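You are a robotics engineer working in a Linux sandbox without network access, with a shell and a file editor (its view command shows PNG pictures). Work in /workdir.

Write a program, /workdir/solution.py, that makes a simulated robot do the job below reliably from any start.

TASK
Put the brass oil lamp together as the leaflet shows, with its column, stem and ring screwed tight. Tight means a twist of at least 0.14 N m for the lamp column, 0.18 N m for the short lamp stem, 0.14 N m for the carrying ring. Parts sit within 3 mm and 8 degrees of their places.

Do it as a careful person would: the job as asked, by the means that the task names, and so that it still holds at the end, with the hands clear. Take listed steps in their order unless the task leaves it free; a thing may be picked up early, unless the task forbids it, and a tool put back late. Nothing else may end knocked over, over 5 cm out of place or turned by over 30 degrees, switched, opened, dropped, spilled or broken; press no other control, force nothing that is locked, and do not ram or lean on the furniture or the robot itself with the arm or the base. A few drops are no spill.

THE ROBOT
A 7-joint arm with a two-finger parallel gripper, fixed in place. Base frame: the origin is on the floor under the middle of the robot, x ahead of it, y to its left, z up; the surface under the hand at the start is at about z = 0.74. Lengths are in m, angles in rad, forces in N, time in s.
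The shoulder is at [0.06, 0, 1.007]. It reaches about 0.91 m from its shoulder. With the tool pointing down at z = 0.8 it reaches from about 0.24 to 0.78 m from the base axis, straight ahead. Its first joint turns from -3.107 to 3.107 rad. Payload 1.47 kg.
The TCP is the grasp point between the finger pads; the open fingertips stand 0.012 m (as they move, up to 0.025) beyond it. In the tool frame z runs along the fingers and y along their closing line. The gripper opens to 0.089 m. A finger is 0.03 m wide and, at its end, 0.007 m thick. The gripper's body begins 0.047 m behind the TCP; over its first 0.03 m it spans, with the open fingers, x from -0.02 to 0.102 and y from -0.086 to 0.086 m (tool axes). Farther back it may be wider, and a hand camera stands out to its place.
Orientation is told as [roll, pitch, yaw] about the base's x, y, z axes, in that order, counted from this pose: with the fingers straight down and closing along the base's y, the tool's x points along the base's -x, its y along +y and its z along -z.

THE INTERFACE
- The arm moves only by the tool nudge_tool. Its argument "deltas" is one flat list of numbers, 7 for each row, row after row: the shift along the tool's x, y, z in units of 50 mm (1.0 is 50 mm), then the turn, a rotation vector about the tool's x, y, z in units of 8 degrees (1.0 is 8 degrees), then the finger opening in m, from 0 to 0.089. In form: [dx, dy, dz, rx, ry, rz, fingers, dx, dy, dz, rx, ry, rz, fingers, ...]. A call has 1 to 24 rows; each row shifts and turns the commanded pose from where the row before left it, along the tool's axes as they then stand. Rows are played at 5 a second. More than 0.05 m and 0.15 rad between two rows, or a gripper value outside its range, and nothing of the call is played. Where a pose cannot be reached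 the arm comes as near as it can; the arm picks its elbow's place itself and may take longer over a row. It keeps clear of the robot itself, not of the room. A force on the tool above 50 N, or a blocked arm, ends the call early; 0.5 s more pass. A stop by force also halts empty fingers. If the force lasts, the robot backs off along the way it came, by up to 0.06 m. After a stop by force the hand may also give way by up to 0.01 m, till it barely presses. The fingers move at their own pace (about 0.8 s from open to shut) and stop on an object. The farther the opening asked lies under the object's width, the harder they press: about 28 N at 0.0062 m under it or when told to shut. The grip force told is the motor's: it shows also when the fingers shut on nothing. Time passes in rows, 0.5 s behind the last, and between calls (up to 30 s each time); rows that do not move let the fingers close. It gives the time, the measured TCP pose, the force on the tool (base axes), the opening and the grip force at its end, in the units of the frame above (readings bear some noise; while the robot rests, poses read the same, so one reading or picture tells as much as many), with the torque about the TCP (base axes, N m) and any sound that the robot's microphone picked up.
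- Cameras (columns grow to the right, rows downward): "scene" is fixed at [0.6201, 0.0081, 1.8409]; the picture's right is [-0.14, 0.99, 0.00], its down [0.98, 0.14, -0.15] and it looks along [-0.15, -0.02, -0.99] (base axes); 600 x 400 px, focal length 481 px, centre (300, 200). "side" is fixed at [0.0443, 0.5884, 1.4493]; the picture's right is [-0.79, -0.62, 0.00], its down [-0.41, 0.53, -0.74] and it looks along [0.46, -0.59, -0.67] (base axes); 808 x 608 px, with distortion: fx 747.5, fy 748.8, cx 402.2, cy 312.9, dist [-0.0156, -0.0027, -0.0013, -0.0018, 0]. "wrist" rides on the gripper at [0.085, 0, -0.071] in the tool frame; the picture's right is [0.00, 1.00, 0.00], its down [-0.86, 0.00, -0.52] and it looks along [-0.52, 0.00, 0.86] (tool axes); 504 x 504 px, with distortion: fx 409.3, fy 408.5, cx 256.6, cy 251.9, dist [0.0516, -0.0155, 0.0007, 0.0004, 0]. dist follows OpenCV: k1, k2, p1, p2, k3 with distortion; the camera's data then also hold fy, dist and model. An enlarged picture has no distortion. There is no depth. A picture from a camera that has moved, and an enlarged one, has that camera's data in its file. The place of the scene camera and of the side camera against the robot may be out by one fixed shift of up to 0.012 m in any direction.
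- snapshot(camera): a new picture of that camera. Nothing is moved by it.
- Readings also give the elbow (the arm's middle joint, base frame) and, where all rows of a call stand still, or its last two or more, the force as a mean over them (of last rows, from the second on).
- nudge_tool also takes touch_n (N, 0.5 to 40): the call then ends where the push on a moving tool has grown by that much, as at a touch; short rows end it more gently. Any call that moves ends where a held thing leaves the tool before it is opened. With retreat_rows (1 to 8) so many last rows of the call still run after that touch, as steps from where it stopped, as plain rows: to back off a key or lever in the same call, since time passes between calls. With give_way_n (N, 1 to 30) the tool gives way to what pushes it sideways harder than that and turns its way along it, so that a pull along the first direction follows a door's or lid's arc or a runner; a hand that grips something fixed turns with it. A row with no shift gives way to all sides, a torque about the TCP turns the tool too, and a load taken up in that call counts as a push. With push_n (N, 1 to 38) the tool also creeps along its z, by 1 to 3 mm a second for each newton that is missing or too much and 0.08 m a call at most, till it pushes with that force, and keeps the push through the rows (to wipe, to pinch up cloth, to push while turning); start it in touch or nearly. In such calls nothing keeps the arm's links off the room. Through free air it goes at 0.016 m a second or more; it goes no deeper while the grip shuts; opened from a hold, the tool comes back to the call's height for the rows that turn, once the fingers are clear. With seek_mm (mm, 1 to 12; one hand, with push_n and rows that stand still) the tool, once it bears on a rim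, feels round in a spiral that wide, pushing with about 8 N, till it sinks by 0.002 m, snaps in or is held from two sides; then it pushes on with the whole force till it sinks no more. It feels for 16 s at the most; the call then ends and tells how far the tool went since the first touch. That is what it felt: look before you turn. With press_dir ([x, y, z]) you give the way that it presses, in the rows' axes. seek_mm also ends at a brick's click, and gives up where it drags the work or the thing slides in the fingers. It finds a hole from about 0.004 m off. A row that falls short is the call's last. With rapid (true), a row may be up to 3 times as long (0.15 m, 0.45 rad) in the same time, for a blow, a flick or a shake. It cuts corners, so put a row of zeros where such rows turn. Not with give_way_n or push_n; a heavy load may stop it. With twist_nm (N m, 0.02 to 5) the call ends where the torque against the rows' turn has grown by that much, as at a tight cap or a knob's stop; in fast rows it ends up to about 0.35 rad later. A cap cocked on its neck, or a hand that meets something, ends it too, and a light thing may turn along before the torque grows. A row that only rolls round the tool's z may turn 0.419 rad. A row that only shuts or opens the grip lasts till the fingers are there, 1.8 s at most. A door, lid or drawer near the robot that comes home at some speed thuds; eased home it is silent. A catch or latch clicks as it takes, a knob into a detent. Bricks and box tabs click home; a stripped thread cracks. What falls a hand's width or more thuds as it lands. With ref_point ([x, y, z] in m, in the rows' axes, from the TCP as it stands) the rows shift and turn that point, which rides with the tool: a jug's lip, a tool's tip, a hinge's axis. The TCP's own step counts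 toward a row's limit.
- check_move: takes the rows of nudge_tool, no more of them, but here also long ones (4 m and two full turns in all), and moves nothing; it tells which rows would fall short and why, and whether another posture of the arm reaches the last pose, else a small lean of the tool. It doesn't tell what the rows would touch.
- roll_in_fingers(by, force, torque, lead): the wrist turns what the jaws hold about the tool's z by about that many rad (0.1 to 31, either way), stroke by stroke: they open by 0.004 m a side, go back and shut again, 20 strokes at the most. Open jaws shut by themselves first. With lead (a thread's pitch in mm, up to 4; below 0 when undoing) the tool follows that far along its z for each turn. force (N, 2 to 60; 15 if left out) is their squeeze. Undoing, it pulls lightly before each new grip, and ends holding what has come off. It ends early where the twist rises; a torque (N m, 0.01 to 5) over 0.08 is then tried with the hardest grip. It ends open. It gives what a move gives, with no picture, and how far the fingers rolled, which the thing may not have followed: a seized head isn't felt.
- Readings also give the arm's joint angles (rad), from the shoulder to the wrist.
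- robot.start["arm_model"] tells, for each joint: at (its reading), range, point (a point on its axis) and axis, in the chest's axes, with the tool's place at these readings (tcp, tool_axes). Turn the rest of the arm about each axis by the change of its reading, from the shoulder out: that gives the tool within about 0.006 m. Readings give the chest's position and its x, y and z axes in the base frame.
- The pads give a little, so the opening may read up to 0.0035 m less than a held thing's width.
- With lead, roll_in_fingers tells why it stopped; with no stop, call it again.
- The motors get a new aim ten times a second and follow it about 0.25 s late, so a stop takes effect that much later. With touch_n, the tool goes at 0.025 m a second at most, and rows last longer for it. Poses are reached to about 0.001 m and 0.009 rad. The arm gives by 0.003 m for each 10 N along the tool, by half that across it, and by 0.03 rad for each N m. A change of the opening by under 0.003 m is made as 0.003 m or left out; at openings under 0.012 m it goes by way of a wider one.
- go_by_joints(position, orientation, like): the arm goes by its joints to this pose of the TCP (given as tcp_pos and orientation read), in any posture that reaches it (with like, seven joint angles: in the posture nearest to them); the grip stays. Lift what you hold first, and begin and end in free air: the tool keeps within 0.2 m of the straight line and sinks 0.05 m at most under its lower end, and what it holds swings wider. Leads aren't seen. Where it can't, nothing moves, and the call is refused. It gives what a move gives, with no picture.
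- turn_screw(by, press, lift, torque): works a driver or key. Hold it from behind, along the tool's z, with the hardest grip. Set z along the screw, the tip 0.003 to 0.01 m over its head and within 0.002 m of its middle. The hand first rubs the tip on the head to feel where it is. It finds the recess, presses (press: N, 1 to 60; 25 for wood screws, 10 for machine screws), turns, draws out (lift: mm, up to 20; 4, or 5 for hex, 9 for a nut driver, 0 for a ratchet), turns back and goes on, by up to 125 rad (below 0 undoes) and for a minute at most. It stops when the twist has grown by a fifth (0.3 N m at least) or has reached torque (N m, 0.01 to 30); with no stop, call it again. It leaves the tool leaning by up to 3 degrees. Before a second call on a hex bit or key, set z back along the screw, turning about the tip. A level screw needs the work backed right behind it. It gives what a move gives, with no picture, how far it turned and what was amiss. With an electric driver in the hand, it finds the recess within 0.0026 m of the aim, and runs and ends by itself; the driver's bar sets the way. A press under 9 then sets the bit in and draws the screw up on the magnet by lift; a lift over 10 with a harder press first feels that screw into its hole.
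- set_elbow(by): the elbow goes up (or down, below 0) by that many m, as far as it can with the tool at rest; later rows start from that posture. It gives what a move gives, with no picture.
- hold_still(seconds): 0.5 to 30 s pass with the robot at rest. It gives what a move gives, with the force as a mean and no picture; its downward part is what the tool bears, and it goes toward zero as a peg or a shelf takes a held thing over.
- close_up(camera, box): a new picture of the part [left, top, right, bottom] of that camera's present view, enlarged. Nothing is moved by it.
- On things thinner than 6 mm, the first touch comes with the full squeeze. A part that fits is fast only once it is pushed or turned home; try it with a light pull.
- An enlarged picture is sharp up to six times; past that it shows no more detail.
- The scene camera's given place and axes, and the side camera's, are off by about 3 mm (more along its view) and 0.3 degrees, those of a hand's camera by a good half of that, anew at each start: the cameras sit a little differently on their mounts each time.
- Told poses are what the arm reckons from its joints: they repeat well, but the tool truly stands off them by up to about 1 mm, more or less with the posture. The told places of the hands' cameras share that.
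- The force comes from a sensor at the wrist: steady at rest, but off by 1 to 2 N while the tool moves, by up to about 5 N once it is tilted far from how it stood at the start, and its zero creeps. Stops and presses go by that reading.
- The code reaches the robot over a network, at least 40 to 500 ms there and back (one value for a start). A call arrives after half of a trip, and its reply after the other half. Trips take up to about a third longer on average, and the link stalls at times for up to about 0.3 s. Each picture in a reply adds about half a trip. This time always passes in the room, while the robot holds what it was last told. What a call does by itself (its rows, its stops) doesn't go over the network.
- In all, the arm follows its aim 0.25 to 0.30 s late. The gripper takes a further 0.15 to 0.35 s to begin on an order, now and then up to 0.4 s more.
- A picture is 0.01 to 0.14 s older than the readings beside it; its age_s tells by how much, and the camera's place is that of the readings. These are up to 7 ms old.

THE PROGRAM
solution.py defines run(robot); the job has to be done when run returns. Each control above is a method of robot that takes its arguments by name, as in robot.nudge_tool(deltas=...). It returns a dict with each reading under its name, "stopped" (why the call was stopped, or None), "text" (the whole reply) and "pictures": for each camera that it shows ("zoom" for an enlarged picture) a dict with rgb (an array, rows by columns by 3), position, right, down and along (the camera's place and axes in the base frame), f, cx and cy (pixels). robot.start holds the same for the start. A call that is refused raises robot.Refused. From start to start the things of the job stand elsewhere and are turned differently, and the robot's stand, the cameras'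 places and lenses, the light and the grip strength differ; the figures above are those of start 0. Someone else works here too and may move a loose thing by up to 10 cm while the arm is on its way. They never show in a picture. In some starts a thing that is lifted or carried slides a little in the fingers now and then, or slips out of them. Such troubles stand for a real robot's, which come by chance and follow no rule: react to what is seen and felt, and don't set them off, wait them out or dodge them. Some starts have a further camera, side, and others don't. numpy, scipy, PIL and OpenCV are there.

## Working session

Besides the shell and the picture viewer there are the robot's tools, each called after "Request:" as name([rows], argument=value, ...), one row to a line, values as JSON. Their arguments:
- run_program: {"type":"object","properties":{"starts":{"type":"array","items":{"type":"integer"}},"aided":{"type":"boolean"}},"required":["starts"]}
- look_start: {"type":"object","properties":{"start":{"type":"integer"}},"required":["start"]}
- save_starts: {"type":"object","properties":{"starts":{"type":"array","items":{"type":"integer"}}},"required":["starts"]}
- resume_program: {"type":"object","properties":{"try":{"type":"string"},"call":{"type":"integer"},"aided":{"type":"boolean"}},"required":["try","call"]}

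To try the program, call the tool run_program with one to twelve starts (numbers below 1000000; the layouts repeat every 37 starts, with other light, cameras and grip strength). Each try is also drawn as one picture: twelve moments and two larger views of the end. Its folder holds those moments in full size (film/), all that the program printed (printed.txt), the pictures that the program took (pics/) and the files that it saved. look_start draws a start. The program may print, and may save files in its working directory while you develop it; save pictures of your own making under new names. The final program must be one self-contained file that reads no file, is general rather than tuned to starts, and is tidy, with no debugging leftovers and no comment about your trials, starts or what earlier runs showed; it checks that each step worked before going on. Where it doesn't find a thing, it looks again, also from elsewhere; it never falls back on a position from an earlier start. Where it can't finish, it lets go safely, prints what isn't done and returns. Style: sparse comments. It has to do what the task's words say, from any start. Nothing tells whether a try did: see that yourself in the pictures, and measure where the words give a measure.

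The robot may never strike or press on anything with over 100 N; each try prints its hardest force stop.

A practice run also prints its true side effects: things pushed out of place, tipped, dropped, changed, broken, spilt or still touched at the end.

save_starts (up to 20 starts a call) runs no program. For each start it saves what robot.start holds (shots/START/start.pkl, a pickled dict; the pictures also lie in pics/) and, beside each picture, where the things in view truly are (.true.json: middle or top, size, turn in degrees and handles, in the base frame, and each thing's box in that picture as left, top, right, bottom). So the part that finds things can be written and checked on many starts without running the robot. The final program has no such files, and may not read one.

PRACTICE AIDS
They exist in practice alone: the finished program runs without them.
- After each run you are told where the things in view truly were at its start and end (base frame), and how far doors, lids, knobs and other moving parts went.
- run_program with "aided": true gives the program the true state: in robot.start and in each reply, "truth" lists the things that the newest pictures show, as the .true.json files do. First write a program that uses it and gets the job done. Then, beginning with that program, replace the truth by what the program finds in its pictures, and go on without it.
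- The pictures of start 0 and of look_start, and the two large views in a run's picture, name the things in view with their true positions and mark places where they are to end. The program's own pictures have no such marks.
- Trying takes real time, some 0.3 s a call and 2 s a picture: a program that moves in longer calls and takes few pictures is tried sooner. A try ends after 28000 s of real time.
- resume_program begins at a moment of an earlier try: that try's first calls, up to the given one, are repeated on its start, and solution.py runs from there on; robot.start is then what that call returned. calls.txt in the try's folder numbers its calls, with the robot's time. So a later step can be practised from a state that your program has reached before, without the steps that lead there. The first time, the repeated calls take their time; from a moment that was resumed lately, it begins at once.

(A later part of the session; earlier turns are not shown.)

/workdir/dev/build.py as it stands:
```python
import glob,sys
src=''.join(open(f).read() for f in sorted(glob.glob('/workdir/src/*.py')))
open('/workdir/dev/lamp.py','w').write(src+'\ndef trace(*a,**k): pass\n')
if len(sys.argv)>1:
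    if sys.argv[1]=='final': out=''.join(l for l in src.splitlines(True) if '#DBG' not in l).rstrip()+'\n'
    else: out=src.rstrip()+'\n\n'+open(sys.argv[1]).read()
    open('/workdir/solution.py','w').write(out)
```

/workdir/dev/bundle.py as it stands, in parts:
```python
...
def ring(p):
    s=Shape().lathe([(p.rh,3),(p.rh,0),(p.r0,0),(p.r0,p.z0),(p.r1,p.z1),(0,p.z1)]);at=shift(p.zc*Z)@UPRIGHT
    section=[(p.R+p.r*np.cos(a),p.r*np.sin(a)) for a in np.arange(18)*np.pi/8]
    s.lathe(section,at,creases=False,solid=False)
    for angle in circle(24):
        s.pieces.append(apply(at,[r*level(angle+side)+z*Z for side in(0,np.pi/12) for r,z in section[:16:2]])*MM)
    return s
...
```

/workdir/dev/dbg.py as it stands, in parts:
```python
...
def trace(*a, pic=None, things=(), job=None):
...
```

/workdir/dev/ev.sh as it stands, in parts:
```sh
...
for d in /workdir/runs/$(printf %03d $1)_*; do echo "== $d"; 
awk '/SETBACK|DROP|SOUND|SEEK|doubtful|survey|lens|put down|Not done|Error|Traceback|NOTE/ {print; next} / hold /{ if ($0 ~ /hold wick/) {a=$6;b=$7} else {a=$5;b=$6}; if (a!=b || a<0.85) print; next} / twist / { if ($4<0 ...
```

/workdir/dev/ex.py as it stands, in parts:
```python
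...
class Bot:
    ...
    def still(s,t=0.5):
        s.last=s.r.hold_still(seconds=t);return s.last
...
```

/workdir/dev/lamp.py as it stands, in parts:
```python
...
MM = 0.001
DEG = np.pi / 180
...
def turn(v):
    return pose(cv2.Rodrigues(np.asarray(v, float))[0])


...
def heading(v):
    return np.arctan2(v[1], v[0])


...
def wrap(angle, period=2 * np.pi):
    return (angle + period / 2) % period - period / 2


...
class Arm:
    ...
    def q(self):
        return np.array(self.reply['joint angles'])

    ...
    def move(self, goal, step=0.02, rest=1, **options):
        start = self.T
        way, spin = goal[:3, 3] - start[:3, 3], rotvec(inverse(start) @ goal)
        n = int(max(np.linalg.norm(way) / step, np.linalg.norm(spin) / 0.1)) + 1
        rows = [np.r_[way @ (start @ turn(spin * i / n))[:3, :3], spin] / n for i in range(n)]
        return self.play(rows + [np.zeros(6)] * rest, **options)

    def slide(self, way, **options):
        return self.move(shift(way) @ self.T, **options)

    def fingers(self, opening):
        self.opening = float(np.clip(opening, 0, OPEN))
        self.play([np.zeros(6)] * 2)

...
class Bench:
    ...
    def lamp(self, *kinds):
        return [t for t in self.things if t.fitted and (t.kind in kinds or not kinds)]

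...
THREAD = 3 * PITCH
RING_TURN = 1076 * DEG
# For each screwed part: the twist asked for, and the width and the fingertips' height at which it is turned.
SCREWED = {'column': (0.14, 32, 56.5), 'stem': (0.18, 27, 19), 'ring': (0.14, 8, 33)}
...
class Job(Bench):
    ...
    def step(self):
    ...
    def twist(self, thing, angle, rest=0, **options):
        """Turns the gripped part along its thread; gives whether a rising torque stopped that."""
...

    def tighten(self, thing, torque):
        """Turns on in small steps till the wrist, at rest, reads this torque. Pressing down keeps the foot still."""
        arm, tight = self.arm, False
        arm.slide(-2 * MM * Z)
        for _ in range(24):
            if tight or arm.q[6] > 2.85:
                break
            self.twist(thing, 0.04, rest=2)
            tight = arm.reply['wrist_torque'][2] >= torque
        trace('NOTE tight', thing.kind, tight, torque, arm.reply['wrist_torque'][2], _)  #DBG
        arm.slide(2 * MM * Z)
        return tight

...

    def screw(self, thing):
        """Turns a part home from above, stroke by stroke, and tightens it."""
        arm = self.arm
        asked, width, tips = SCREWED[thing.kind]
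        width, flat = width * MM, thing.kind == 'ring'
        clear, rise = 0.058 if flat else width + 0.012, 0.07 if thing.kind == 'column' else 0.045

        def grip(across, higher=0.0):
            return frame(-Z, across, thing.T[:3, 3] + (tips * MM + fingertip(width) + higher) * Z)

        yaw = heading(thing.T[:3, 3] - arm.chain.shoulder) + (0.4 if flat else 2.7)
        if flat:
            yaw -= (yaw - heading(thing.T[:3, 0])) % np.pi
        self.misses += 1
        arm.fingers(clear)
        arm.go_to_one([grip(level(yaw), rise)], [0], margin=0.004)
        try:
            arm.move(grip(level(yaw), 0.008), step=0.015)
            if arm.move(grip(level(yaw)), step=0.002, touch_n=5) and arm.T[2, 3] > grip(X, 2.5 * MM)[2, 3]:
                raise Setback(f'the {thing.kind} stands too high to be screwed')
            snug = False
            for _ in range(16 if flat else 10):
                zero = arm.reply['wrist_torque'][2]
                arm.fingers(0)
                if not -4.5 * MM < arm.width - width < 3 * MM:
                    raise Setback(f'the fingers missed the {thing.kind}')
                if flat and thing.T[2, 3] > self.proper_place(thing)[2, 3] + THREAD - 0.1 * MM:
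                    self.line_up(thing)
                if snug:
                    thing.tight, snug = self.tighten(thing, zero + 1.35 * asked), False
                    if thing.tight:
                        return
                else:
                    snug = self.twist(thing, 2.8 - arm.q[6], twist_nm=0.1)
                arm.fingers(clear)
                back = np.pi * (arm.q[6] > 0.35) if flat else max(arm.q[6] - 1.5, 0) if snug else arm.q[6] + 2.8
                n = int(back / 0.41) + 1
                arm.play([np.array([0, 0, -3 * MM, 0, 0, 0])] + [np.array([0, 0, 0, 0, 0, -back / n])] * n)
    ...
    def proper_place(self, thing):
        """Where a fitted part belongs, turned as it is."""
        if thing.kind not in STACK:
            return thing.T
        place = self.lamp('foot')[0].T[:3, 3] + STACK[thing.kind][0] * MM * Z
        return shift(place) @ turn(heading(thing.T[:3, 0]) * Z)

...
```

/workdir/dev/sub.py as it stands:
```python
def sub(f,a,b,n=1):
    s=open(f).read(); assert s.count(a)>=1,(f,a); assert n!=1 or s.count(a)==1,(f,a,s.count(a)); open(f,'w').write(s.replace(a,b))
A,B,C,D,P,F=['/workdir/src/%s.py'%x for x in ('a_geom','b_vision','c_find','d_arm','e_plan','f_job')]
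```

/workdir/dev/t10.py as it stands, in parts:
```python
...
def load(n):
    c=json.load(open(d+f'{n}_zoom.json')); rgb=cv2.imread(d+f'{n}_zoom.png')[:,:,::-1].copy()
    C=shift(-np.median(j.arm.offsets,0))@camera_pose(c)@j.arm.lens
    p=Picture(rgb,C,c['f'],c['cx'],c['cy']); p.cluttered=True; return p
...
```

Request:
resume_program(try="048_start15", call=271)

```text
start 15: the program crashed; ended at 500 s after 0 calls; force stops 0; side effects: none; picture: runs/051_start15/film.png
truly, at the start (base frame, m): lamp foot middle [0.449, -0.253, 0.762], turned 17.0 degrees; four-beaked oil font middle [0.455, -0.049, 0.758], turned -21.0 degrees; wick holder middle [0.622, -0.15, 0.758], turned 92.0 degrees; wick holder middle [0.729, -0.053, 0.758], turned -102.0 degrees; wick holder middle [0.691, -0.086, 0.758], turned -33.0 degrees; wick holder middle [0.66, -0.279, 0.758], turned 94.0 degrees; font lid middle [0.454, 0.149, 0.75], turned -62.0 degrees; lamp shade middle [0.365, -0.412, 0.793], turned -122.0 degrees; lamp shade middle [0.317, -0.488, 0.793], turned -122.0 degrees; lamp column middle [0.562, -0.411, 0.756], turned 124.0 degrees; short lamp stem middle [0.642, -0.626, 0.754], turned -4.0 degrees; carrying ring middle [0.481, -0.459, 0.748], turned 176.0 degrees; shade block middle [0.341, -0.45, 0.751], turned -122.0 degrees; peg board middle [0.559, -0.567, 0.751], turned -90.0 degrees
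truly, at the end (base frame, m): lamp foot middle [0.449, -0.253, 0.762], turned 17.0 degrees; four-beaked oil font middle [0.448, -0.253, 0.85], turned -129.0 degrees; wick holder middle [0.622, -0.15, 0.758], turned 92.0 degrees; wick holder middle [0.729, -0.053, 0.758], turned -102.0 degrees; wick holder middle [0.691, -0.086, 0.758], turned -33.0 degrees; wick holder middle [0.66, -0.279, 0.758], turned 94.0 degrees; font lid middle [0.449, -0.253, 0.876], turned -133.0 degrees; lamp shade middle [0.365, -0.412, 0.793], turned -122.0 degrees; lamp shade middle [0.317, -0.488, 0.793], turned -122.0 degrees; lamp column middle [0.449, -0.253, 0.835], turned -157.0 degrees; short lamp stem middle [0.449, -0.253, 0.917], turned 23.0 degrees; carrying ring middle [0.449, -0.253, 0.973], turned 150.0 degrees; shade block middle [0.341, -0.45, 0.751], turned -122.0 degrees; peg board middle [0.559, -0.567, 0.751], turned -90.0 degrees; leaflet middle [0.833, -0.301, 0.873], turned -91.0 degrees; wick block middle [0.59, 0.03, 0.749], turned -90.0 degrees
Traceback (most recent call last):
  File "solution.py", line 2120, in run
    print(job.work())
          ~~~~~~~~^^
  File "<string>", line 1, in <lambda>
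  File "solution.py", line 2093, in _saving
    pickle.dump(dict(things=[enc(t) for t in self.things], arm={k: v for k, v in a.__dict__.items() if k not in ('things', 'chain', 'held')}, chain=enc(a.chain),
    ~~~~~~~~~~~^^^^^^^^^^^^^^^^^^^^^^^^^^^^^^^^^^^^^^^^^^^^^^^^^^^^^^^^^^^^^^^^^^^^^^^^^^^^^^^^^^^^^^^^^^^^^^^^^^^^^^^^^^^^^^^^^^^^^^^^^^^^^^^^^^^^^^^^^^^^^^^^^^
AttributeError: Can't get local object '<lambda>.<locals>.<lambda>'
```

```bash
cd /workdir && cat > dev/hook.py <<'EOF'
Job.work = lambda self: [self.step() for _ in range(2)]
EOF
```

```text
(no output)
```

Request:
resume_program(try="048_start15", call=271)

```text
start 15: the program ran to its end; ended at 601 s after 49 calls; force stops 0; side effects: none; picture: runs/052_start15/film.png
truly, at the start (base frame, m): lamp foot middle [0.449, -0.253, 0.762], turned 17.0 degrees; four-beaked oil font middle [0.455, -0.049, 0.758], turned -21.0 degrees; wick holder middle [0.622, -0.15, 0.758], turned 92.0 degrees; wick holder middle [0.729, -0.053, 0.758], turned -102.0 degrees; wick holder middle [0.691, -0.086, 0.758], turned -33.0 degrees; wick holder middle [0.66, -0.279, 0.758], turned 94.0 degrees; font lid middle [0.454, 0.149, 0.75], turned -62.0 degrees; lamp shade middle [0.365, -0.412, 0.793], turned -122.0 degrees; lamp shade middle [0.317, -0.488, 0.793], turned -122.0 degrees; lamp column middle [0.562, -0.411, 0.756], turned 124.0 degrees; short lamp stem middle [0.642, -0.626, 0.754], turned -4.0 degrees; carrying ring middle [0.481, -0.459, 0.748], turned 176.0 degrees; shade block middle [0.341, -0.45, 0.751], turned -122.0 degrees; peg board middle [0.559, -0.567, 0.751], turned -90.0 degrees
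truly, at the end (base frame, m): lamp foot middle [0.449, -0.253, 0.762], turned 17.0 degrees; four-beaked oil font middle [0.448, -0.253, 0.85], turned -126.0 degrees; wick holder middle [0.622, -0.15, 0.758], turned 92.0 degrees; wick holder middle [0.729, -0.053, 0.758], turned -102.0 degrees; wick holder middle [0.691, -0.086, 0.758], turned -33.0 degrees; wick holder middle [0.66, -0.279, 0.758], turned 94.0 degrees; font lid middle [0.449, -0.253, 0.876], turned -129.0 degrees; lamp shade middle [0.365, -0.412, 0.793], turned -122.0 degrees; lamp shade middle [0.317, -0.488, 0.793], turned -122.0 degrees; lamp column middle [0.449, -0.253, 0.835], turned -153.0 degrees; short lamp stem middle [0.449, -0.253, 0.917], turned 23.0 degrees; carrying ring middle [0.449, -0.253, 0.969], turned -139.0 degrees; wick block middle [0.59, 0.03, 0.749], turned -90.0 degrees
[None, None]
```

```bash
cd /workdir && cut -c1-170 runs/052_start15/trace.txt | head -30
```

```text
 499.6 c271 -- 
 522.9 c282 twist 4.182 4.181 [-0.02  0.    0.02] [0.  0.  2.2] [ 448.5 -252.8  996.7] 0.0074 2.796 
 535.1 c287 twist 3.153 3.154 [-0.04  0.   -0.03] [ 0.4 -0.1 -0.8] [ 448.8 -252.8  996.3] 0.0074 2.805 
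 546.4 c292 twist 3.13 3.138 [0.04 0.18 0.01] [-3.   1.2  0.6] [ 448.5 -252.9  995.7] 0.0074 2.81 
 558.0 c297 twist 3.135 3.141 [-0.01  0.06  0.  ] [-3.2 -0.7  1.7] [ 448.5 -252.7  995.4] 0.0074 2.803 
 569.3 c302 twist 3.147 3.145 [-0.02  0.02 -0.05] [-0.4 -1.2 -0.6] [ 448.3 -252.7  994.5] 0.0074 2.798 
 580.3 c307 stopped: stopped in row 8: the torque grew by the amount asked; the commanded pose is now the measu [-0.5 -1.  -0.4] [ 0.01 -0.01 -0.19] 
 580.3 c307 twist 3.137 2.136 [ 0.01 -0.01 -0.19] [-0.5 -1.  -0.4] [ 448.4 -252.8  993.8] 0.0074 1.796 
 591.9 c313 twist 0.04 0.035 [0.06 0.08 0.13] [-0.5 -0.3  2.9] [ 449.3 -252.3  994.2] 0.0074 -1.316 
 593.4 c314 twist 0.04 0.039 [0.03 0.05 0.19] [-0.8 -0.2  2.9] [ 449.3 -252.3  994.2] 0.0074 -1.279 
 593.4 c314 NOTE tight ring True 0.169 0.19 2 
 598.5 c317 -- 
 600.0 c320 track 0.8612 [ 0.181 -0.159 -0.   ] 
 600.0 c320 font turned 0.8954 3.553 0 
 600.0 c320 ring turned 0.8904 1.041 0 
 600.0 c320 sits ring 0.9088 [-0.218  0.526  0.028] [ 0.116 -0.066 -0.069] #41
```

```bash
cd /workdir && python3 -c "
import json;d=json.load(open('shots/15/pics/'+sorted(f for f in __import__('os').listdir('shots/15/pics') if 'true' in f)[0]));print(str(d)[:600])"; grep -a -A1 "the torque grew" runs/04[58]_*/trace.txt | grep -a twist | awk '{print $1,$4,$5,$6,$7,$8,$9,$10}' | cut -c1-110 | sed 's/trace.txt-//' | column -c 200 | head -40
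```

```text
{'time_s': 0.0, 'things': [{'name': 'lamp foot', 'centre': [0.449, -0.253, 0.762], 'size': [0.148, 0.148, 0.044], 'yaw': 17.0, 'tilt': 0, 'foot_top_z': [0.74, 0.784], 'box': [277, 212, 335, 268]}, {'name': 'four-beaked oil font', 'centre': [0.455, -0.049, 0.758], 'size': [0.144, 0.131, 0.036], 'yaw': -21.0, 'tilt': 0, 'foot_top_z': [0.74, 0.776], 'box': [248, 145, 302, 193]}, {'name': 'wick holder', 'centre': [0.622, -0.15, 0.758], 'size': [0.015, 0.015, 0.037], 'yaw': 92.0, 'tilt': 0, 'foot_top_z': [0.74, 0.777], 'box': [345, 174, 351, 181]}, {'name': 'wick holder', 'centre': [0.729, -0.053, bash: column: command not found
```

```bash
cd /workdir && grep -a -A1 "the torque grew" runs/04[58]_*/trace.txt | grep -a twist | sed 's/.*twist//' | cut -c1-42 | paste - - - ; cat > dev/hook.py <<'EOF'
def _yaws(self):
    r = self.arm.robot.snapshot(camera='wrist')
    t = r['truth']; t = t['things'] if isinstance(t, dict) else t
    r = self.arm.robot.snapshot(camera='scene')
    u = r['truth']; t = t + (u['things'] if isinstance(u, dict) else u)
    return {x['name'].split()[-1]: x['yaw'] for x in t if x['name'].split()[-1] in ('foot', 'column', 'stem', 'ring', 'font')}
Job.yaws = _yaws
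def _tighten(self, thing, torque):
    arm = self.arm
    print('before', arm.reply['wrist_torque'][2], self.yaws())
    arm.slide(-2 * MM * Z)
    for _ in range(24):
        self.twist(thing, 0.04, rest=2)
        print(round(arm.q[6], 3), arm.reply['wrist_torque'][2], self.yaws())
        if arm.reply['wrist_torque'][2] >= 0.32: break
    arm.slide(2 * MM * Z)
    return True
Job.tighten = _tighten
Job.work = lambda self: [print(self.yaws()), self.step(), print(self.yaws())]
EOF
```

```text
 5.601 1.893 [ 0.02  0.   -0.18] [-0.2  0.	 5.561 2.249 [ 0.03 -0.01 -0.14] [ 0.4 -1.	 3.146 0.162 [ 0.07 -0.03 -0.16] [ 0.2 -0.
 5.413 2.211 [-0.02 -0.07 -0.16] [-1.1  0.	 5.558 2.317 [-0.06 -0.12  0.03] [ 0.2 -0.	 3.142 2.939 [ 0.   -0.08 -0.06] [-0.8 -1.
 5.345 2.396 [-0.09  0.01 -0.1 ] [-0.7  0.	 5.528 2.38 [-0.1  -0.02  0.01] [-0.5 -0.6	 3.14 3.015 [-0.07  0.01 -0.11] [1.1 0.6 0
 5.449 2.321 [-0.11  0.03 -0.09] [-1.3  1.	 5.235 3.017 [-0.06 -0.06 -0.15] [ 1.1 -0.	 3.144 1.054 [-0.1  -0.01 -0.03] [-0.4  0.
 5.357 2.34 [-0.13 -0.03 -0.15] [-0.1 -0.1	 5.524 2.354 [-0.02  0.07 -0.08] [ 1.2 -0.	 3.139 0.289 [-0.02  0.01 -0.14] [-0.2  0.
 5.338 2.374 [ 0.02  0.   -0.14] [ 0.4  2.	 5.516 2.409 [-0.06 -0.09 -0.02] [0.1 2.2 	 3.139 3.135 [-0.02 -0.03 -0.15] [0.5 0.3 
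 5.538 2.033 [-0.03 -0.04 -0.19] [ 0.4  0.	 5.6 2.305 [-0.1  -0.01 -0.17] [ 2.   1.5 	 3.135 3.125 [-0.01 -0.02 -0.15] [ 0.2 -0.
 5.502 2.08 [ 0.05 -0.03 -0.09] [ 0.  -0.2	 5.345 2.759 [-0.02 -0.01 -0.01] [-0.3 -0.	 3.144 0.232 [-0.01  0.05 -0.04] [0.4 0.2 
 5.441 2.202 [ 0.01  0.08 -0.22] [ 0.7 -0.	 5.556 2.321 [-0.08 -0.08 -0.12] [-1.9  0.	 3.144 0.236 [-0.03 -0.07 -0.11] [-0.5  0.
 5.586 2.005 [ 0.05 -0.01 -0.19] [0.6 1.  	 5.49 2.475 [ 0.06 -0.04 -0.2 ] [0.7 0.9 0	 3.146 3.146 [ 0.05 -0.01  0.04] [ 0.  -0.
 5.348 2.453 [-0.02 -0.02 -0.11] [ 0.2 -1.	 5.526 2.44 [ 0.01 -0.09 -0.07] [0.3 0.2 0	 3.147 3.082 [ 0.08 -0.19 -0.15] [-1.9 -1.
 5.54 1.892 [ 0.04  0.01 -0.21] [0.5 0.9 0	 5.596 2.311 [ 0.03  0.04 -0.15] [0.  1.2 	 3.147 3.031 [ 0.05 -0.04 -0.22] [ 0.  -0.
```

Request:
resume_program(try="048_start15", call=271, aided=true)

```text
start 15: the program ran to its end; ended at 636 s after 92 calls; force stops 0; side effects: none; picture: runs/053_start15/film.png
truly, at the start (base frame, m): lamp foot middle [0.449, -0.253, 0.762], turned 17.0 degrees; four-beaked oil font middle [0.455, -0.049, 0.758], turned -21.0 degrees; wick holder middle [0.622, -0.15, 0.758], turned 92.0 degrees; wick holder middle [0.729, -0.053, 0.758], turned -102.0 degrees; wick holder middle [0.691, -0.086, 0.758], turned -33.0 degrees; wick holder middle [0.66, -0.279, 0.758], turned 94.0 degrees; font lid middle [0.454, 0.149, 0.75], turned -62.0 degrees; lamp shade middle [0.365, -0.412, 0.793], turned -122.0 degrees; lamp shade middle [0.317, -0.488, 0.793], turned -122.0 degrees; lamp column middle [0.562, -0.411, 0.756], turned 124.0 degrees; short lamp stem middle [0.642, -0.626, 0.754], turned -4.0 degrees; carrying ring middle [0.481, -0.459, 0.748], turned 176.0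 degrees; shade block middle [0.341, -0.45, 0.751], turned -122.0 degrees; peg board middle [0.559, -0.567, 0.751], turned -90.0 degrees
truly, at the end (base frame, m): lamp foot middle [0.449, -0.253, 0.762], turned 17.0 degrees; four-beaked oil font middle [0.448, -0.253, 0.85], turned -130.0 degrees; wick holder middle [0.622, -0.15, 0.758], turned 92.0 degrees; wick holder middle [0.729, -0.053, 0.758], turned -102.0 degrees; wick holder middle [0.691, -0.086, 0.758], turned -33.0 degrees; wick holder middle [0.66, -0.279, 0.758], turned 94.0 degrees; font lid middle [0.449, -0.253, 0.876], turned -134.0 degrees; lamp shade middle [0.365, -0.412, 0.793], turned -122.0 degrees; lamp shade middle [0.317, -0.488, 0.793], turned -122.0 degrees; lamp column middle [0.449, -0.253, 0.835], turned -157.0 degrees; short lamp stem middle [0.449, -0.253, 0.917], turned 13.0 degrees; carrying ring middle [0.449, -0.253, 0.969], turned -169.0 degrees; shade block middle [0.341, -0.45, 0.751], turned -122.0 degrees; wick block middle [0.59, 0.03, 0.749], turned -90.0 degrees; leaflet middle [0.833, -0.301, 0.873], turned -91.0 degrees; peg board middle [0.559, -0.567, 0.751], turned -90.0 degrees
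{'foot': 17.0, 'font': -129.0, 'column': -157.0, 'stem': 23.0, 'ring': 150.0}
before -0.02 {'foot': 17.0, 'font': -129.0, 'column': -157.0, 'stem': 39.0, 'ring': -138.0}
-1.26 0.05 {'foot': 17.0, 'font': -129.0, 'column': -157.0, 'stem': 36.0, 'ring': -140.0}
-1.22 0.09 {'foot': 17.0, 'font': -129.0, 'column': -157.0, 'stem': 34.0, 'ring': -143.0}
-1.183 0.08 {'foot': 17.0, 'font': -129.0, 'column': -157.0, 'stem': 32.0, 'ring': -145.0}
-1.143 0.11 {'foot': 17.0, 'font': -130.0, 'column': -157.0, 'stem': 30.0, 'ring': -147.0}
-1.107 0.13 {'foot': 17.0, 'font': -130.0, 'column': -157.0, 'stem': 28.0, 'ring': -149.0}
-1.061 0.16 {'foot': 17.0, 'font': -130.0, 'column': -157.0, 'stem': 25.0, 'ring': -152.0}
-1.026 0.17 {'foot': 17.0, 'font': -130.0, 'column': -157.0, 'stem': 24.0, 'ring': -153.0}
-0.988 0.17 {'foot': 17.0, 'font': -130.0, 'column': -157.0, 'stem': 24.0, 'ring': -156.0}
-0.942 0.17 {'foot': 17.0, 'font': -130.0, 'column': -157.0, 'stem': 23.0, 'ring': -158.0}
-0.908 0.21 {'foot': 17.0, 'font': -130.0, 'column': -157.0, 'stem': 22.0, 'ring': -160.0}
-0.867 0.23 {'foot': 17.0, 'font': -130.0, 'column': -157.0, 'stem': 19.0, 'ring': -162.0}
-0.833 0.25 {'foot': 17.0, 'font': -130.0, 'column': -157.0, 'stem': 17.0, 'ring': -165.0}
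-0.792 0.31 {'foot': 17.0, 'font': -130.0, 'column': -157.0, 'stem': 15.0, 'ring': -167.0}
-0.749 0.38 {'foot': 17.0, 'font': -130.0, 'column': -157.0, 'stem': 13.0, 'ring': -169.0}
{'foot': 17.0, 'font': -130.0, 'column': -157.0, 'stem': 13.0, 'ring': -169.0}
[None, None, None]
```

```bash
cd /workdir && for s in 15 16 17 19 2 7; do echo "== $s"; awk '/NOTE tight column/{f=1} /NOTE tight stem/{print; f=0} f && / twist 0.04/' runs/048_start$s/trace.txt | sed 's/  */ /g' | cut -c1-100; done; grep -a -A1 "the torque grew" runs/048_start15/trace.txt | cut -c1-170
```

```text
== 15
 433.6 c231 twist 0.04 0.038 [-0.06 0.06 0.13] [-0.9 3.3 2.9] [ 448. -253. 929.6] 0.0261 -0.475 
 435.1 c232 twist 0.04 0.04 [-0.03 0.06 0.15] [-1. 3.1 2.9] [ 448. -253. 929.5] 0.0261 -0.436 
 436.7 c233 twist 0.04 0.04199 [-0.06 0.05 0.18] [-0.9 3.3 2.9] [ 448. -253. 929.5] 0.0261 -0.394 
 438.2 c234 twist 0.04 0.03999 [-0.06 0.03 0.19] [-0.8 3.1 2.6] [ 448. -253. 929.5] 0.0261 -0.354 
 439.7 c235 twist 0.04 0.037 [-0.06 0.05 0.21] [-0.8 3. 2.7] [ 448.1 -253. 929.5] 0.0261 -0.319 
 441.2 c236 twist 0.04 0.03699 [-0.03 0.07 0.21] [-0.7 2.8 2.7] [ 448.1 -253. 929.4] 0.0261 -0.283 
 442.7 c237 twist 0.04 0.043 [-0.05 0.05 0.21] [-0.8 2.9 2.6] [ 448.1 -253. 929.4] 0.0261 -0.237 
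 444.2 c238 twist 0.04 0.04 [-0.04 0.07 0.21] [-0.7 2.9 2.7] [ 448.1 -252.9 929.4] 0.0261 -0.199 
 445.8 c239 twist 0.04 0.03798 [-0.05 0.03 0.26] [-0.2 2.5 2.4] [ 448.3 -253. 929.4] 0.0261 -0.161 
 445.8 c239 NOTE tight stem True 0.223 0.26 9 
== 16
 337.3 c219 twist 0.04 0.032 [0.02 0.08 0.06] [-3.3 -0.9 4. ] [ 393.9 -154.5 930.3] 0.0261 0.143 
 338.5 c220 twist 0.04 0.042 [0.02 0.07 0.11] [-3.5 -0.8 4. ] [ 393.9 -154.5 930.3] 0.0261 0.183 
 339.7 c221 twist 0.04 0.041 [0.01 0.07 0.16] [-3.4 -0.6 4. ] [ 394. -154.5 930.3] 0.0261 0.223 
 340.9 c222 twist 0.04 0.041 [-0.14 0.18 0.2 ] [-3.1 -0.6 3.8] [ 394. -154.7 930.3] 0.0261 0.26 
 342.1 c223 twist 0.04 0.032 [0. 0.08 0.21] [-3.2 -0.8 4. ] [ 394.1 -154.7 930.3] 0.0261 0.293 
 343.3 c224 twist 0.04 0.044 [-0.12 0.17 0.23] [-3. -0.9 3.8] [ 394.1 -154.8 930.3] 0.0261 0.333 
 344.6 c225 twist 0.04 0.041 [-0.02 0.04 0.23] [-1.6 -2.7 3. ] [ 394.1 -154.7 930.2] 0.0261 0.374 
 345.8 c226 twist 0.04 0.03701 [-0.01 0.05 0.25] [-1.6 -2.7 3. ] [ 394.1 -154.7 930.2] 0.0261 0.41 
 346.9 c227 twist 0.04 0.044 [-0.11 0.16 0.27] [-1.2 -2.4 2.9] [ 394. -154.8 930.1] 0.0261 0.449 
 346.9 c227 NOTE tight stem True 0.253 0.27 9 
== 17
 371.8 c210 twist 0.04 0.027 [-0.03 -0.01 0.18] [-0.3 2.4 3.6] [ 471.3 -277.4 930.1] 0.026 -0.428 
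 373.3 c211 twist 0.04 0.042 [-0.05 -0.02 0.21] [-1.8 1.9 3.9] [ 471.4 -277.4 930.1] 0.026 -0.384 
 374.6 c212 twist 0.04 0.041 [ 0.01 -0.02 0.23] [-1.9 1.4 3.8] [ 471.3 -277.4 930.1] 0.026 -0.346 
 375.9 c213 twist 0.04 0.042 [-0.04 0.06 0.23] [-1.4 1.7 3.7] [ 471.3 -277.4 930. ] 0.026 -0.304 
 377.2 c214 twist 0.04 0.036 [-0.05 0.05 0.22] [-1.4 1.8 3.6] [ 471.3 -277.4 930. ] 0.026 -0.267 
 378.5 c215 twist 0.04 0.04 [-0.03 -0.03 0.27] [-1.7 1.6 3. ] [ 471.4 -277.4 930. ] 0.026 -0.227 
 378.5 c215 NOTE tight stem True 0.253 0.27 6 
== 19
 376.7 c207 twist 0.04 0.03501 [ 0.16 -0.01 0.19] [-3.4 4.3 4.5] [454.8 -11.5 929.6] 0.026 -0.241 
 378.1 c208 twist 0.04 0.035 [0.05 0.02 0.24] [-2. 2.9 4.2] [454.7 -11.5 929.6] 0.026 -0.208 
 378.1 c208 NOTE tight stem True 0.233 0.24 2 
== 2
 421.5 c250 twist 0.04 0.031 [ 0.04 -0.02 0.11] [-1.2 2.3 3. ] [ 528. -217.7 930. ] 0.026 -0.281 
 422.8 c251 twist 0.04 0.04 [-0.01 -0.02 0.16] [-1.2 2.6 3. ] [ 528. -217.7 930. ] 0.026 -0.243 
 424.1 c252 twist 0.04 0.036 [ 0.04 -0.03 0.19] [-1.2 2.4 3.1] [ 528. -217.7 930. ] 0.026 -0.206 
 425.4 c253 twist 0.04 0.043 [ 0.03 -0.04 0.23] [-1.2 2.6 3. ] [ 528. -217.7 929.9] 0.026 -0.164 
 426.7 c254 twist 0.04 0.035 [ 0.05 -0.04 0.27] [-1.1 2.6 3. ] [ 528. -217.8 929.9] 0.026 -0.131 
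 426.7 c254 NOTE tight stem True 0.243 0.27 5 
== 7
 428.9 c216 twist 0.04 0.035 [0. 0.03 0.14] [-4.2 0.1 4. ] [506.4 102. 928.9] 0.026 -0.463 
 430.4 c217 twist 0.04 0.042 [0.03 0.01 0.15] [-4.3 -0.2 4. ] [506.4 102. 928.9] 0.026 -0.419 
 431.8 c218 twist 0.04 0.037 [0. 0.05 0.16] [-4.1 0. 3.9] [506.4 102. 928.9] 0.026 -0.382 
 433.2 c219 twist 0.04 0.036 [0.02 0.02 0.18] [-4.3 -0.1 4.1] [506.4 102.1 928.9] 0.026 -0.346 
 434.6 c220 twist 0.04 0.043 [0. 0. 0.18] [-4.3 -0.1 4. ] [506.4 102.1 928.9] 0.026 -0.304 
 436.0 c221 twist 0.04 0.041 [0.03 0.06 0.21] [-2.5 1.1 3.4] [506.4 102.1 928.9] 0.026 -0.262 
 437.4 c222 twist 0.04 0.039 [0.02 0.06 0.2 ] [-2.6 1.2 3.5] [506.4 102.1 928.9] 0.026 -0.225 
 438.9 c223 twist 0.04 0.038 [0.01 0.06 0.2 ] [-2.6 1.3 3.5] [506.4 102.2 928.9] 0.026 -0.187 
 440.3 c224 twist 0.04 0.039 [-0.01 0.04 0.29] [-2. 1.4 3.3] [506.6 102.3 928.8] 0.026 -0.147 
 440.3 c224 NOTE tight stem True 0.223 0.29 9 
 203.6 c106 stopped: stopped in row 8: the torque grew by the amount asked; the commanded pose is now the measu [ 0.4  0.  -0.3] [-0.03 -0.04 -0.19] 
 203.6 c106 twist 5.538 2.033 [-0.03 -0.04 -0.19] [ 0.4  0.  -0.3] [ 449.6 -252.7  852.1] 0.032 -0.73 
--
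 424.1 c225 stopped: stopped in row 9: the torque grew by the amount asked; the commanded pose is now the measu [ 2.   1.5 -0.6] [-0.1  -0.01 -0.17] 
 424.1 c225 twist 5.6 2.305 [-0.1  -0.01 -0.17] [ 2.   1.5 -0.6] [ 448.2 -252.9  929.7] 0.0261 -0.501 
--
 573.5 c304 stopped: stopped in row 9: the torque grew by the amount asked; the commanded pose is now the measu [ 0.2 -0.5 -0.3] [-0.01 -0.02 -0.15] 
 573.5 c304 twist 3.135 3.125 [-0.01 -0.02 -0.15] [ 0.2 -0.5 -0.3] [ 448.5 -252.9  993.9] 0.0074 2.787 
```

```bash
cd /workdir/dev && python3 - <<'EOF'
from sub import *
s=open(F).read()
a=s.index("    def tighten(self, thing, torque):"); b=s.index("    def screw(self, thing):")
s=s[:a]+'''    def tighten(self, thing, zero):
        """Turns on in small steps, reading the twist at rest. Pressing down keeps the foot still.

        The twist passes through the threads below, which a stroke may have slackened, so it has to do for them too.
        """
        arm, twists, tight = self.arm, [], False
        needed = 1.35 * max(SCREWED[part.kind][0] for part in self.lamp(*SCREWED))
        arm.slide(-2 * MM * Z)
        while not tight and len(twists) < 26 and arm.q[6] < 2.85:
            self.twist(thing, 0.04, rest=2)
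            twists.append(arm.reply['wrist_torque'][2] - zero)
            tight = twists[-1] >= 1.25 * needed or (len(twists) > 2 and min(twists[-3:]) >= needed)
        trace('NOTE tight', thing.kind, tight, needed, zero, np.round(twists, 2))  #DBG
        arm.slide(2 * MM * Z)
        return tight

    def line_up(self, ring):
        """Turns the ring above its thread, so that it will end in line with the shades."""
        arm, clear = self.arm, self.arm.opening
        off = heading(ring.T[:3, 0]) - heading(self.lamp('font')[0].T[:3, 0]) - RING_TURN
        angle = wrap(arm.q[6] + off, np.pi) - arm.q[6]
        arm.fingers(0)
        arm.slide(2 * MM * Z)
        arm.move(arm.T @ turn(angle * Z))
        arm.slide(-2 * MM * Z)
        arm.fingers(clear)
        ring.T = ring.T @ turn(-angle * Z)

'''+s[b:]
open(F,'w').write(s)
sub(F,"""                if flat and thing.T[2, 3] > self.proper_place(thing)[2, 3] + THREAD - 0.1 * MM:
                    self.line_up(thing)
""","")
sub(F,"""            snug = False
            for _ in""","""            if flat and thing.T[2, 3] > self.proper_place(thing)[2, 3] + THREAD - 0.1 * MM:
                self.line_up(thing)
            snug = False
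            for _ in""")
sub(F,"self.tighten(thing, zero + 1.35 * asked)","self.tighten(thing, zero)")
sub(F,"""        asked, width, tips = SCREWED[thing.kind]
""","""        _, width, tips = SCREWED[thing.kind]
""")
sub(F,"RING_TURN = 1076 * DEG","RING_TURN = 1090 * DEG")
EOF
cd /workdir && cat > dev/hook.py <<'EOF'
Job.work = lambda self: [self.step() for _ in range(2)]
EOF
python3 dev/build.py dev/dbg.py
```

```text
(no output)
```

Request:
resume_program(try="048_start15", call=271)

```text
start 15: the program ran to its end; ended at 631 s after 66 calls; force stops 0; side effects: none; picture: runs/054_start15/film.png
truly, at the start (base frame, m): lamp foot middle [0.449, -0.253, 0.762], turned 17.0 degrees; four-beaked oil font middle [0.455, -0.049, 0.758], turned -21.0 degrees; wick holder middle [0.622, -0.15, 0.758], turned 92.0 degrees; wick holder middle [0.729, -0.053, 0.758], turned -102.0 degrees; wick holder middle [0.691, -0.086, 0.758], turned -33.0 degrees; wick holder middle [0.66, -0.279, 0.758], turned 94.0 degrees; font lid middle [0.454, 0.149, 0.75], turned -62.0 degrees; lamp shade middle [0.365, -0.412, 0.793], turned -122.0 degrees; lamp shade middle [0.317, -0.488, 0.793], turned -122.0 degrees; lamp column middle [0.562, -0.411, 0.756], turned 124.0 degrees; short lamp stem middle [0.642, -0.626, 0.754], turned -4.0 degrees; carrying ring middle [0.481, -0.459, 0.748], turned 176.0 degrees; shade block middle [0.341, -0.45, 0.751], turned -122.0 degrees; peg board middle [0.559, -0.567, 0.751], turned -90.0 degrees
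truly, at the end (base frame, m): lamp foot middle [0.449, -0.253, 0.762], turned 17.0 degrees; four-beaked oil font middle [0.448, -0.253, 0.85], turned -130.0 degrees; wick holder middle [0.622, -0.15, 0.758], turned 92.0 degrees; wick holder middle [0.729, -0.053, 0.758], turned -102.0 degrees; wick holder middle [0.691, -0.086, 0.758], turned -33.0 degrees; wick holder middle [0.66, -0.279, 0.758], turned 94.0 degrees; font lid middle [0.449, -0.253, 0.876], turned -133.0 degrees; lamp shade middle [0.365, -0.412, 0.793], turned -122.0 degrees; lamp shade middle [0.317, -0.488, 0.793], turned -122.0 degrees; lamp column middle [0.449, -0.253, 0.835], turned -157.0 degrees; short lamp stem middle [0.449, -0.253, 0.917], turned 16.0 degrees; carrying ring middle [0.449, -0.253, 0.969], turned 53.0 degrees; wick block middle [0.59, 0.03, 0.749], turned -90.0 degrees
[None, None]
```

```bash
cd /workdir && grep -av "twist 0.04" runs/054_start15/trace.txt | cut -c1-170; echo /workdir/runs/048_start19/state_239.pkl > dev/resume.txt
```

```text
 499.6 c271 -- 
 525.5 c284 twist 1.297 1.303 [-0.04  0.01 -0.03] [ 0.   0.1 -0.6] [ 449.  -253.1  997.4] 0.0074 2.803 
 537.2 c289 twist 3.132 3.135 [-0.03  0.    0.02] [ 1.4 -3.5 -0.7] [ 449.1 -252.7  996.6] 0.0074 2.8 
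 549.1 c294 twist 3.142 3.145 [-0.05  0.   -0.02] [ 0.7 -0.5 -0.6] [ 449.  -252.9  995.7] 0.0074 2.801 
 561.5 c299 twist 3.139 3.142 [-0.01  0.02  0.  ] [-0.4 -3.  -0.7] [ 449.  -252.6  995.6] 0.0074 2.805 
 572.5 c304 twist 3.133 3.136 [-0.08 -0.1   0.  ] [-3.1 -0.8 -0.3] [ 448.  -252.7  994.2] 0.0074 2.794 
 583.9 c309 twist 3.144 3.149 [0.   0.01 0.01] [-0.5 -3.  -0.7] [ 449.  -252.6  994.1] 0.0074 2.8 
 594.7 c314 stopped: stopped in row 5: the torque grew by the amount asked; the commanded pose is now the measu [-0.8 -1.3 -0.5] [ 0.    0.02 -0.1 ] 
 594.7 c314 twist 3.149 1.527 [ 0.    0.02 -0.1 ] [-0.8 -1.3 -0.5] [ 448.5 -252.8  993.3] 0.0074 1.18 
 623.1 c331 NOTE tight ring True 0.243 -0.02 [0.12 0.13 0.15 0.16 0.18 0.18 0.2  0.19 0.19 0.23 0.28 0.31] 
 628.3 c334 -- 
 629.9 c337 track 0.8532 [-0.015  0.131 -0.   ] 
 629.9 c337 font turned 0.8295 -0.7146 0 
 629.9 c337 ring turned 0.9071 1.638 0 
 629.9 c337 sits ring 0.92 [-0.299  0.185 -0.371] [-0.096  0.046 -0.109] #41
```

Request:
resume_program(try="048_start19", call=239)

```text
start 19: the program ran to its end; ended at 544 s after 59 calls; force stops 0; side effects: none; picture: runs/055_start19/film.png
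truly, at the start (base frame, m): lamp foot middle [0.455, -0.011, 0.762], turned 72.0 degrees; four-beaked oil font middle [0.411, 0.188, 0.758], turned -90.0 degrees; wick holder middle [0.384, 0.328, 0.758], turned 6.0 degrees; wick holder middle [0.615, 0.045, 0.758], turned -47.0 degrees; wick holder middle [0.608, 0.181, 0.758], turned -138.0 degrees; wick holder middle [0.455, 0.325, 0.758], turned 55.0 degrees; font lid middle [0.596, 0.426, 0.75], turned 122.0 degrees; lamp shade middle [0.285, -0.19, 0.793], turned -84.0 degrees; lamp shade middle [0.295, -0.279, 0.793], turned -84.0 degrees; lamp column middle [0.609, -0.064, 0.756], turned 153.0 degrees; short lamp stem middle [0.441, -0.387, 0.754], turned 20.0 degrees; carrying ring middle [0.462, -0.282, 0.748], turned 80.0 degrees; wick block middle [0.54, 0.23, 0.749], turned -90.0 degrees
truly, at the end (base frame, m): lamp foot middle [0.455, -0.011, 0.762], turned 71.0 degrees; four-beaked oil font middle [0.455, -0.011, 0.85], turned -101.0 degrees; wick holder middle [0.384, 0.328, 0.758], turned 6.0 degrees; wick holder middle [0.615, 0.045, 0.758], turned -47.0 degrees; wick holder middle [0.608, 0.181, 0.758], turned -138.0 degrees; wick holder middle [0.455, 0.325, 0.758], turned 55.0 degrees; font lid middle [0.455, -0.012, 0.876], turned 67.0 degrees; lamp shade middle [0.285, -0.19, 0.793], turned -84.0 degrees; lamp shade middle [0.295, -0.279, 0.793], turned -84.0 degrees; lamp column middle [0.455, -0.011, 0.835], turned 116.0 degrees; short lamp stem middle [0.455, -0.011, 0.917], turned 51.0 degrees; carrying ring middle [0.455, -0.011, 0.969], turned 177.0 degrees; leaflet middle [0.764, 0.078, 0.873], turned -90.0 degrees; wick block middle [0.54, 0.23, 0.749], turned -90.0 degrees
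[None, None]
```

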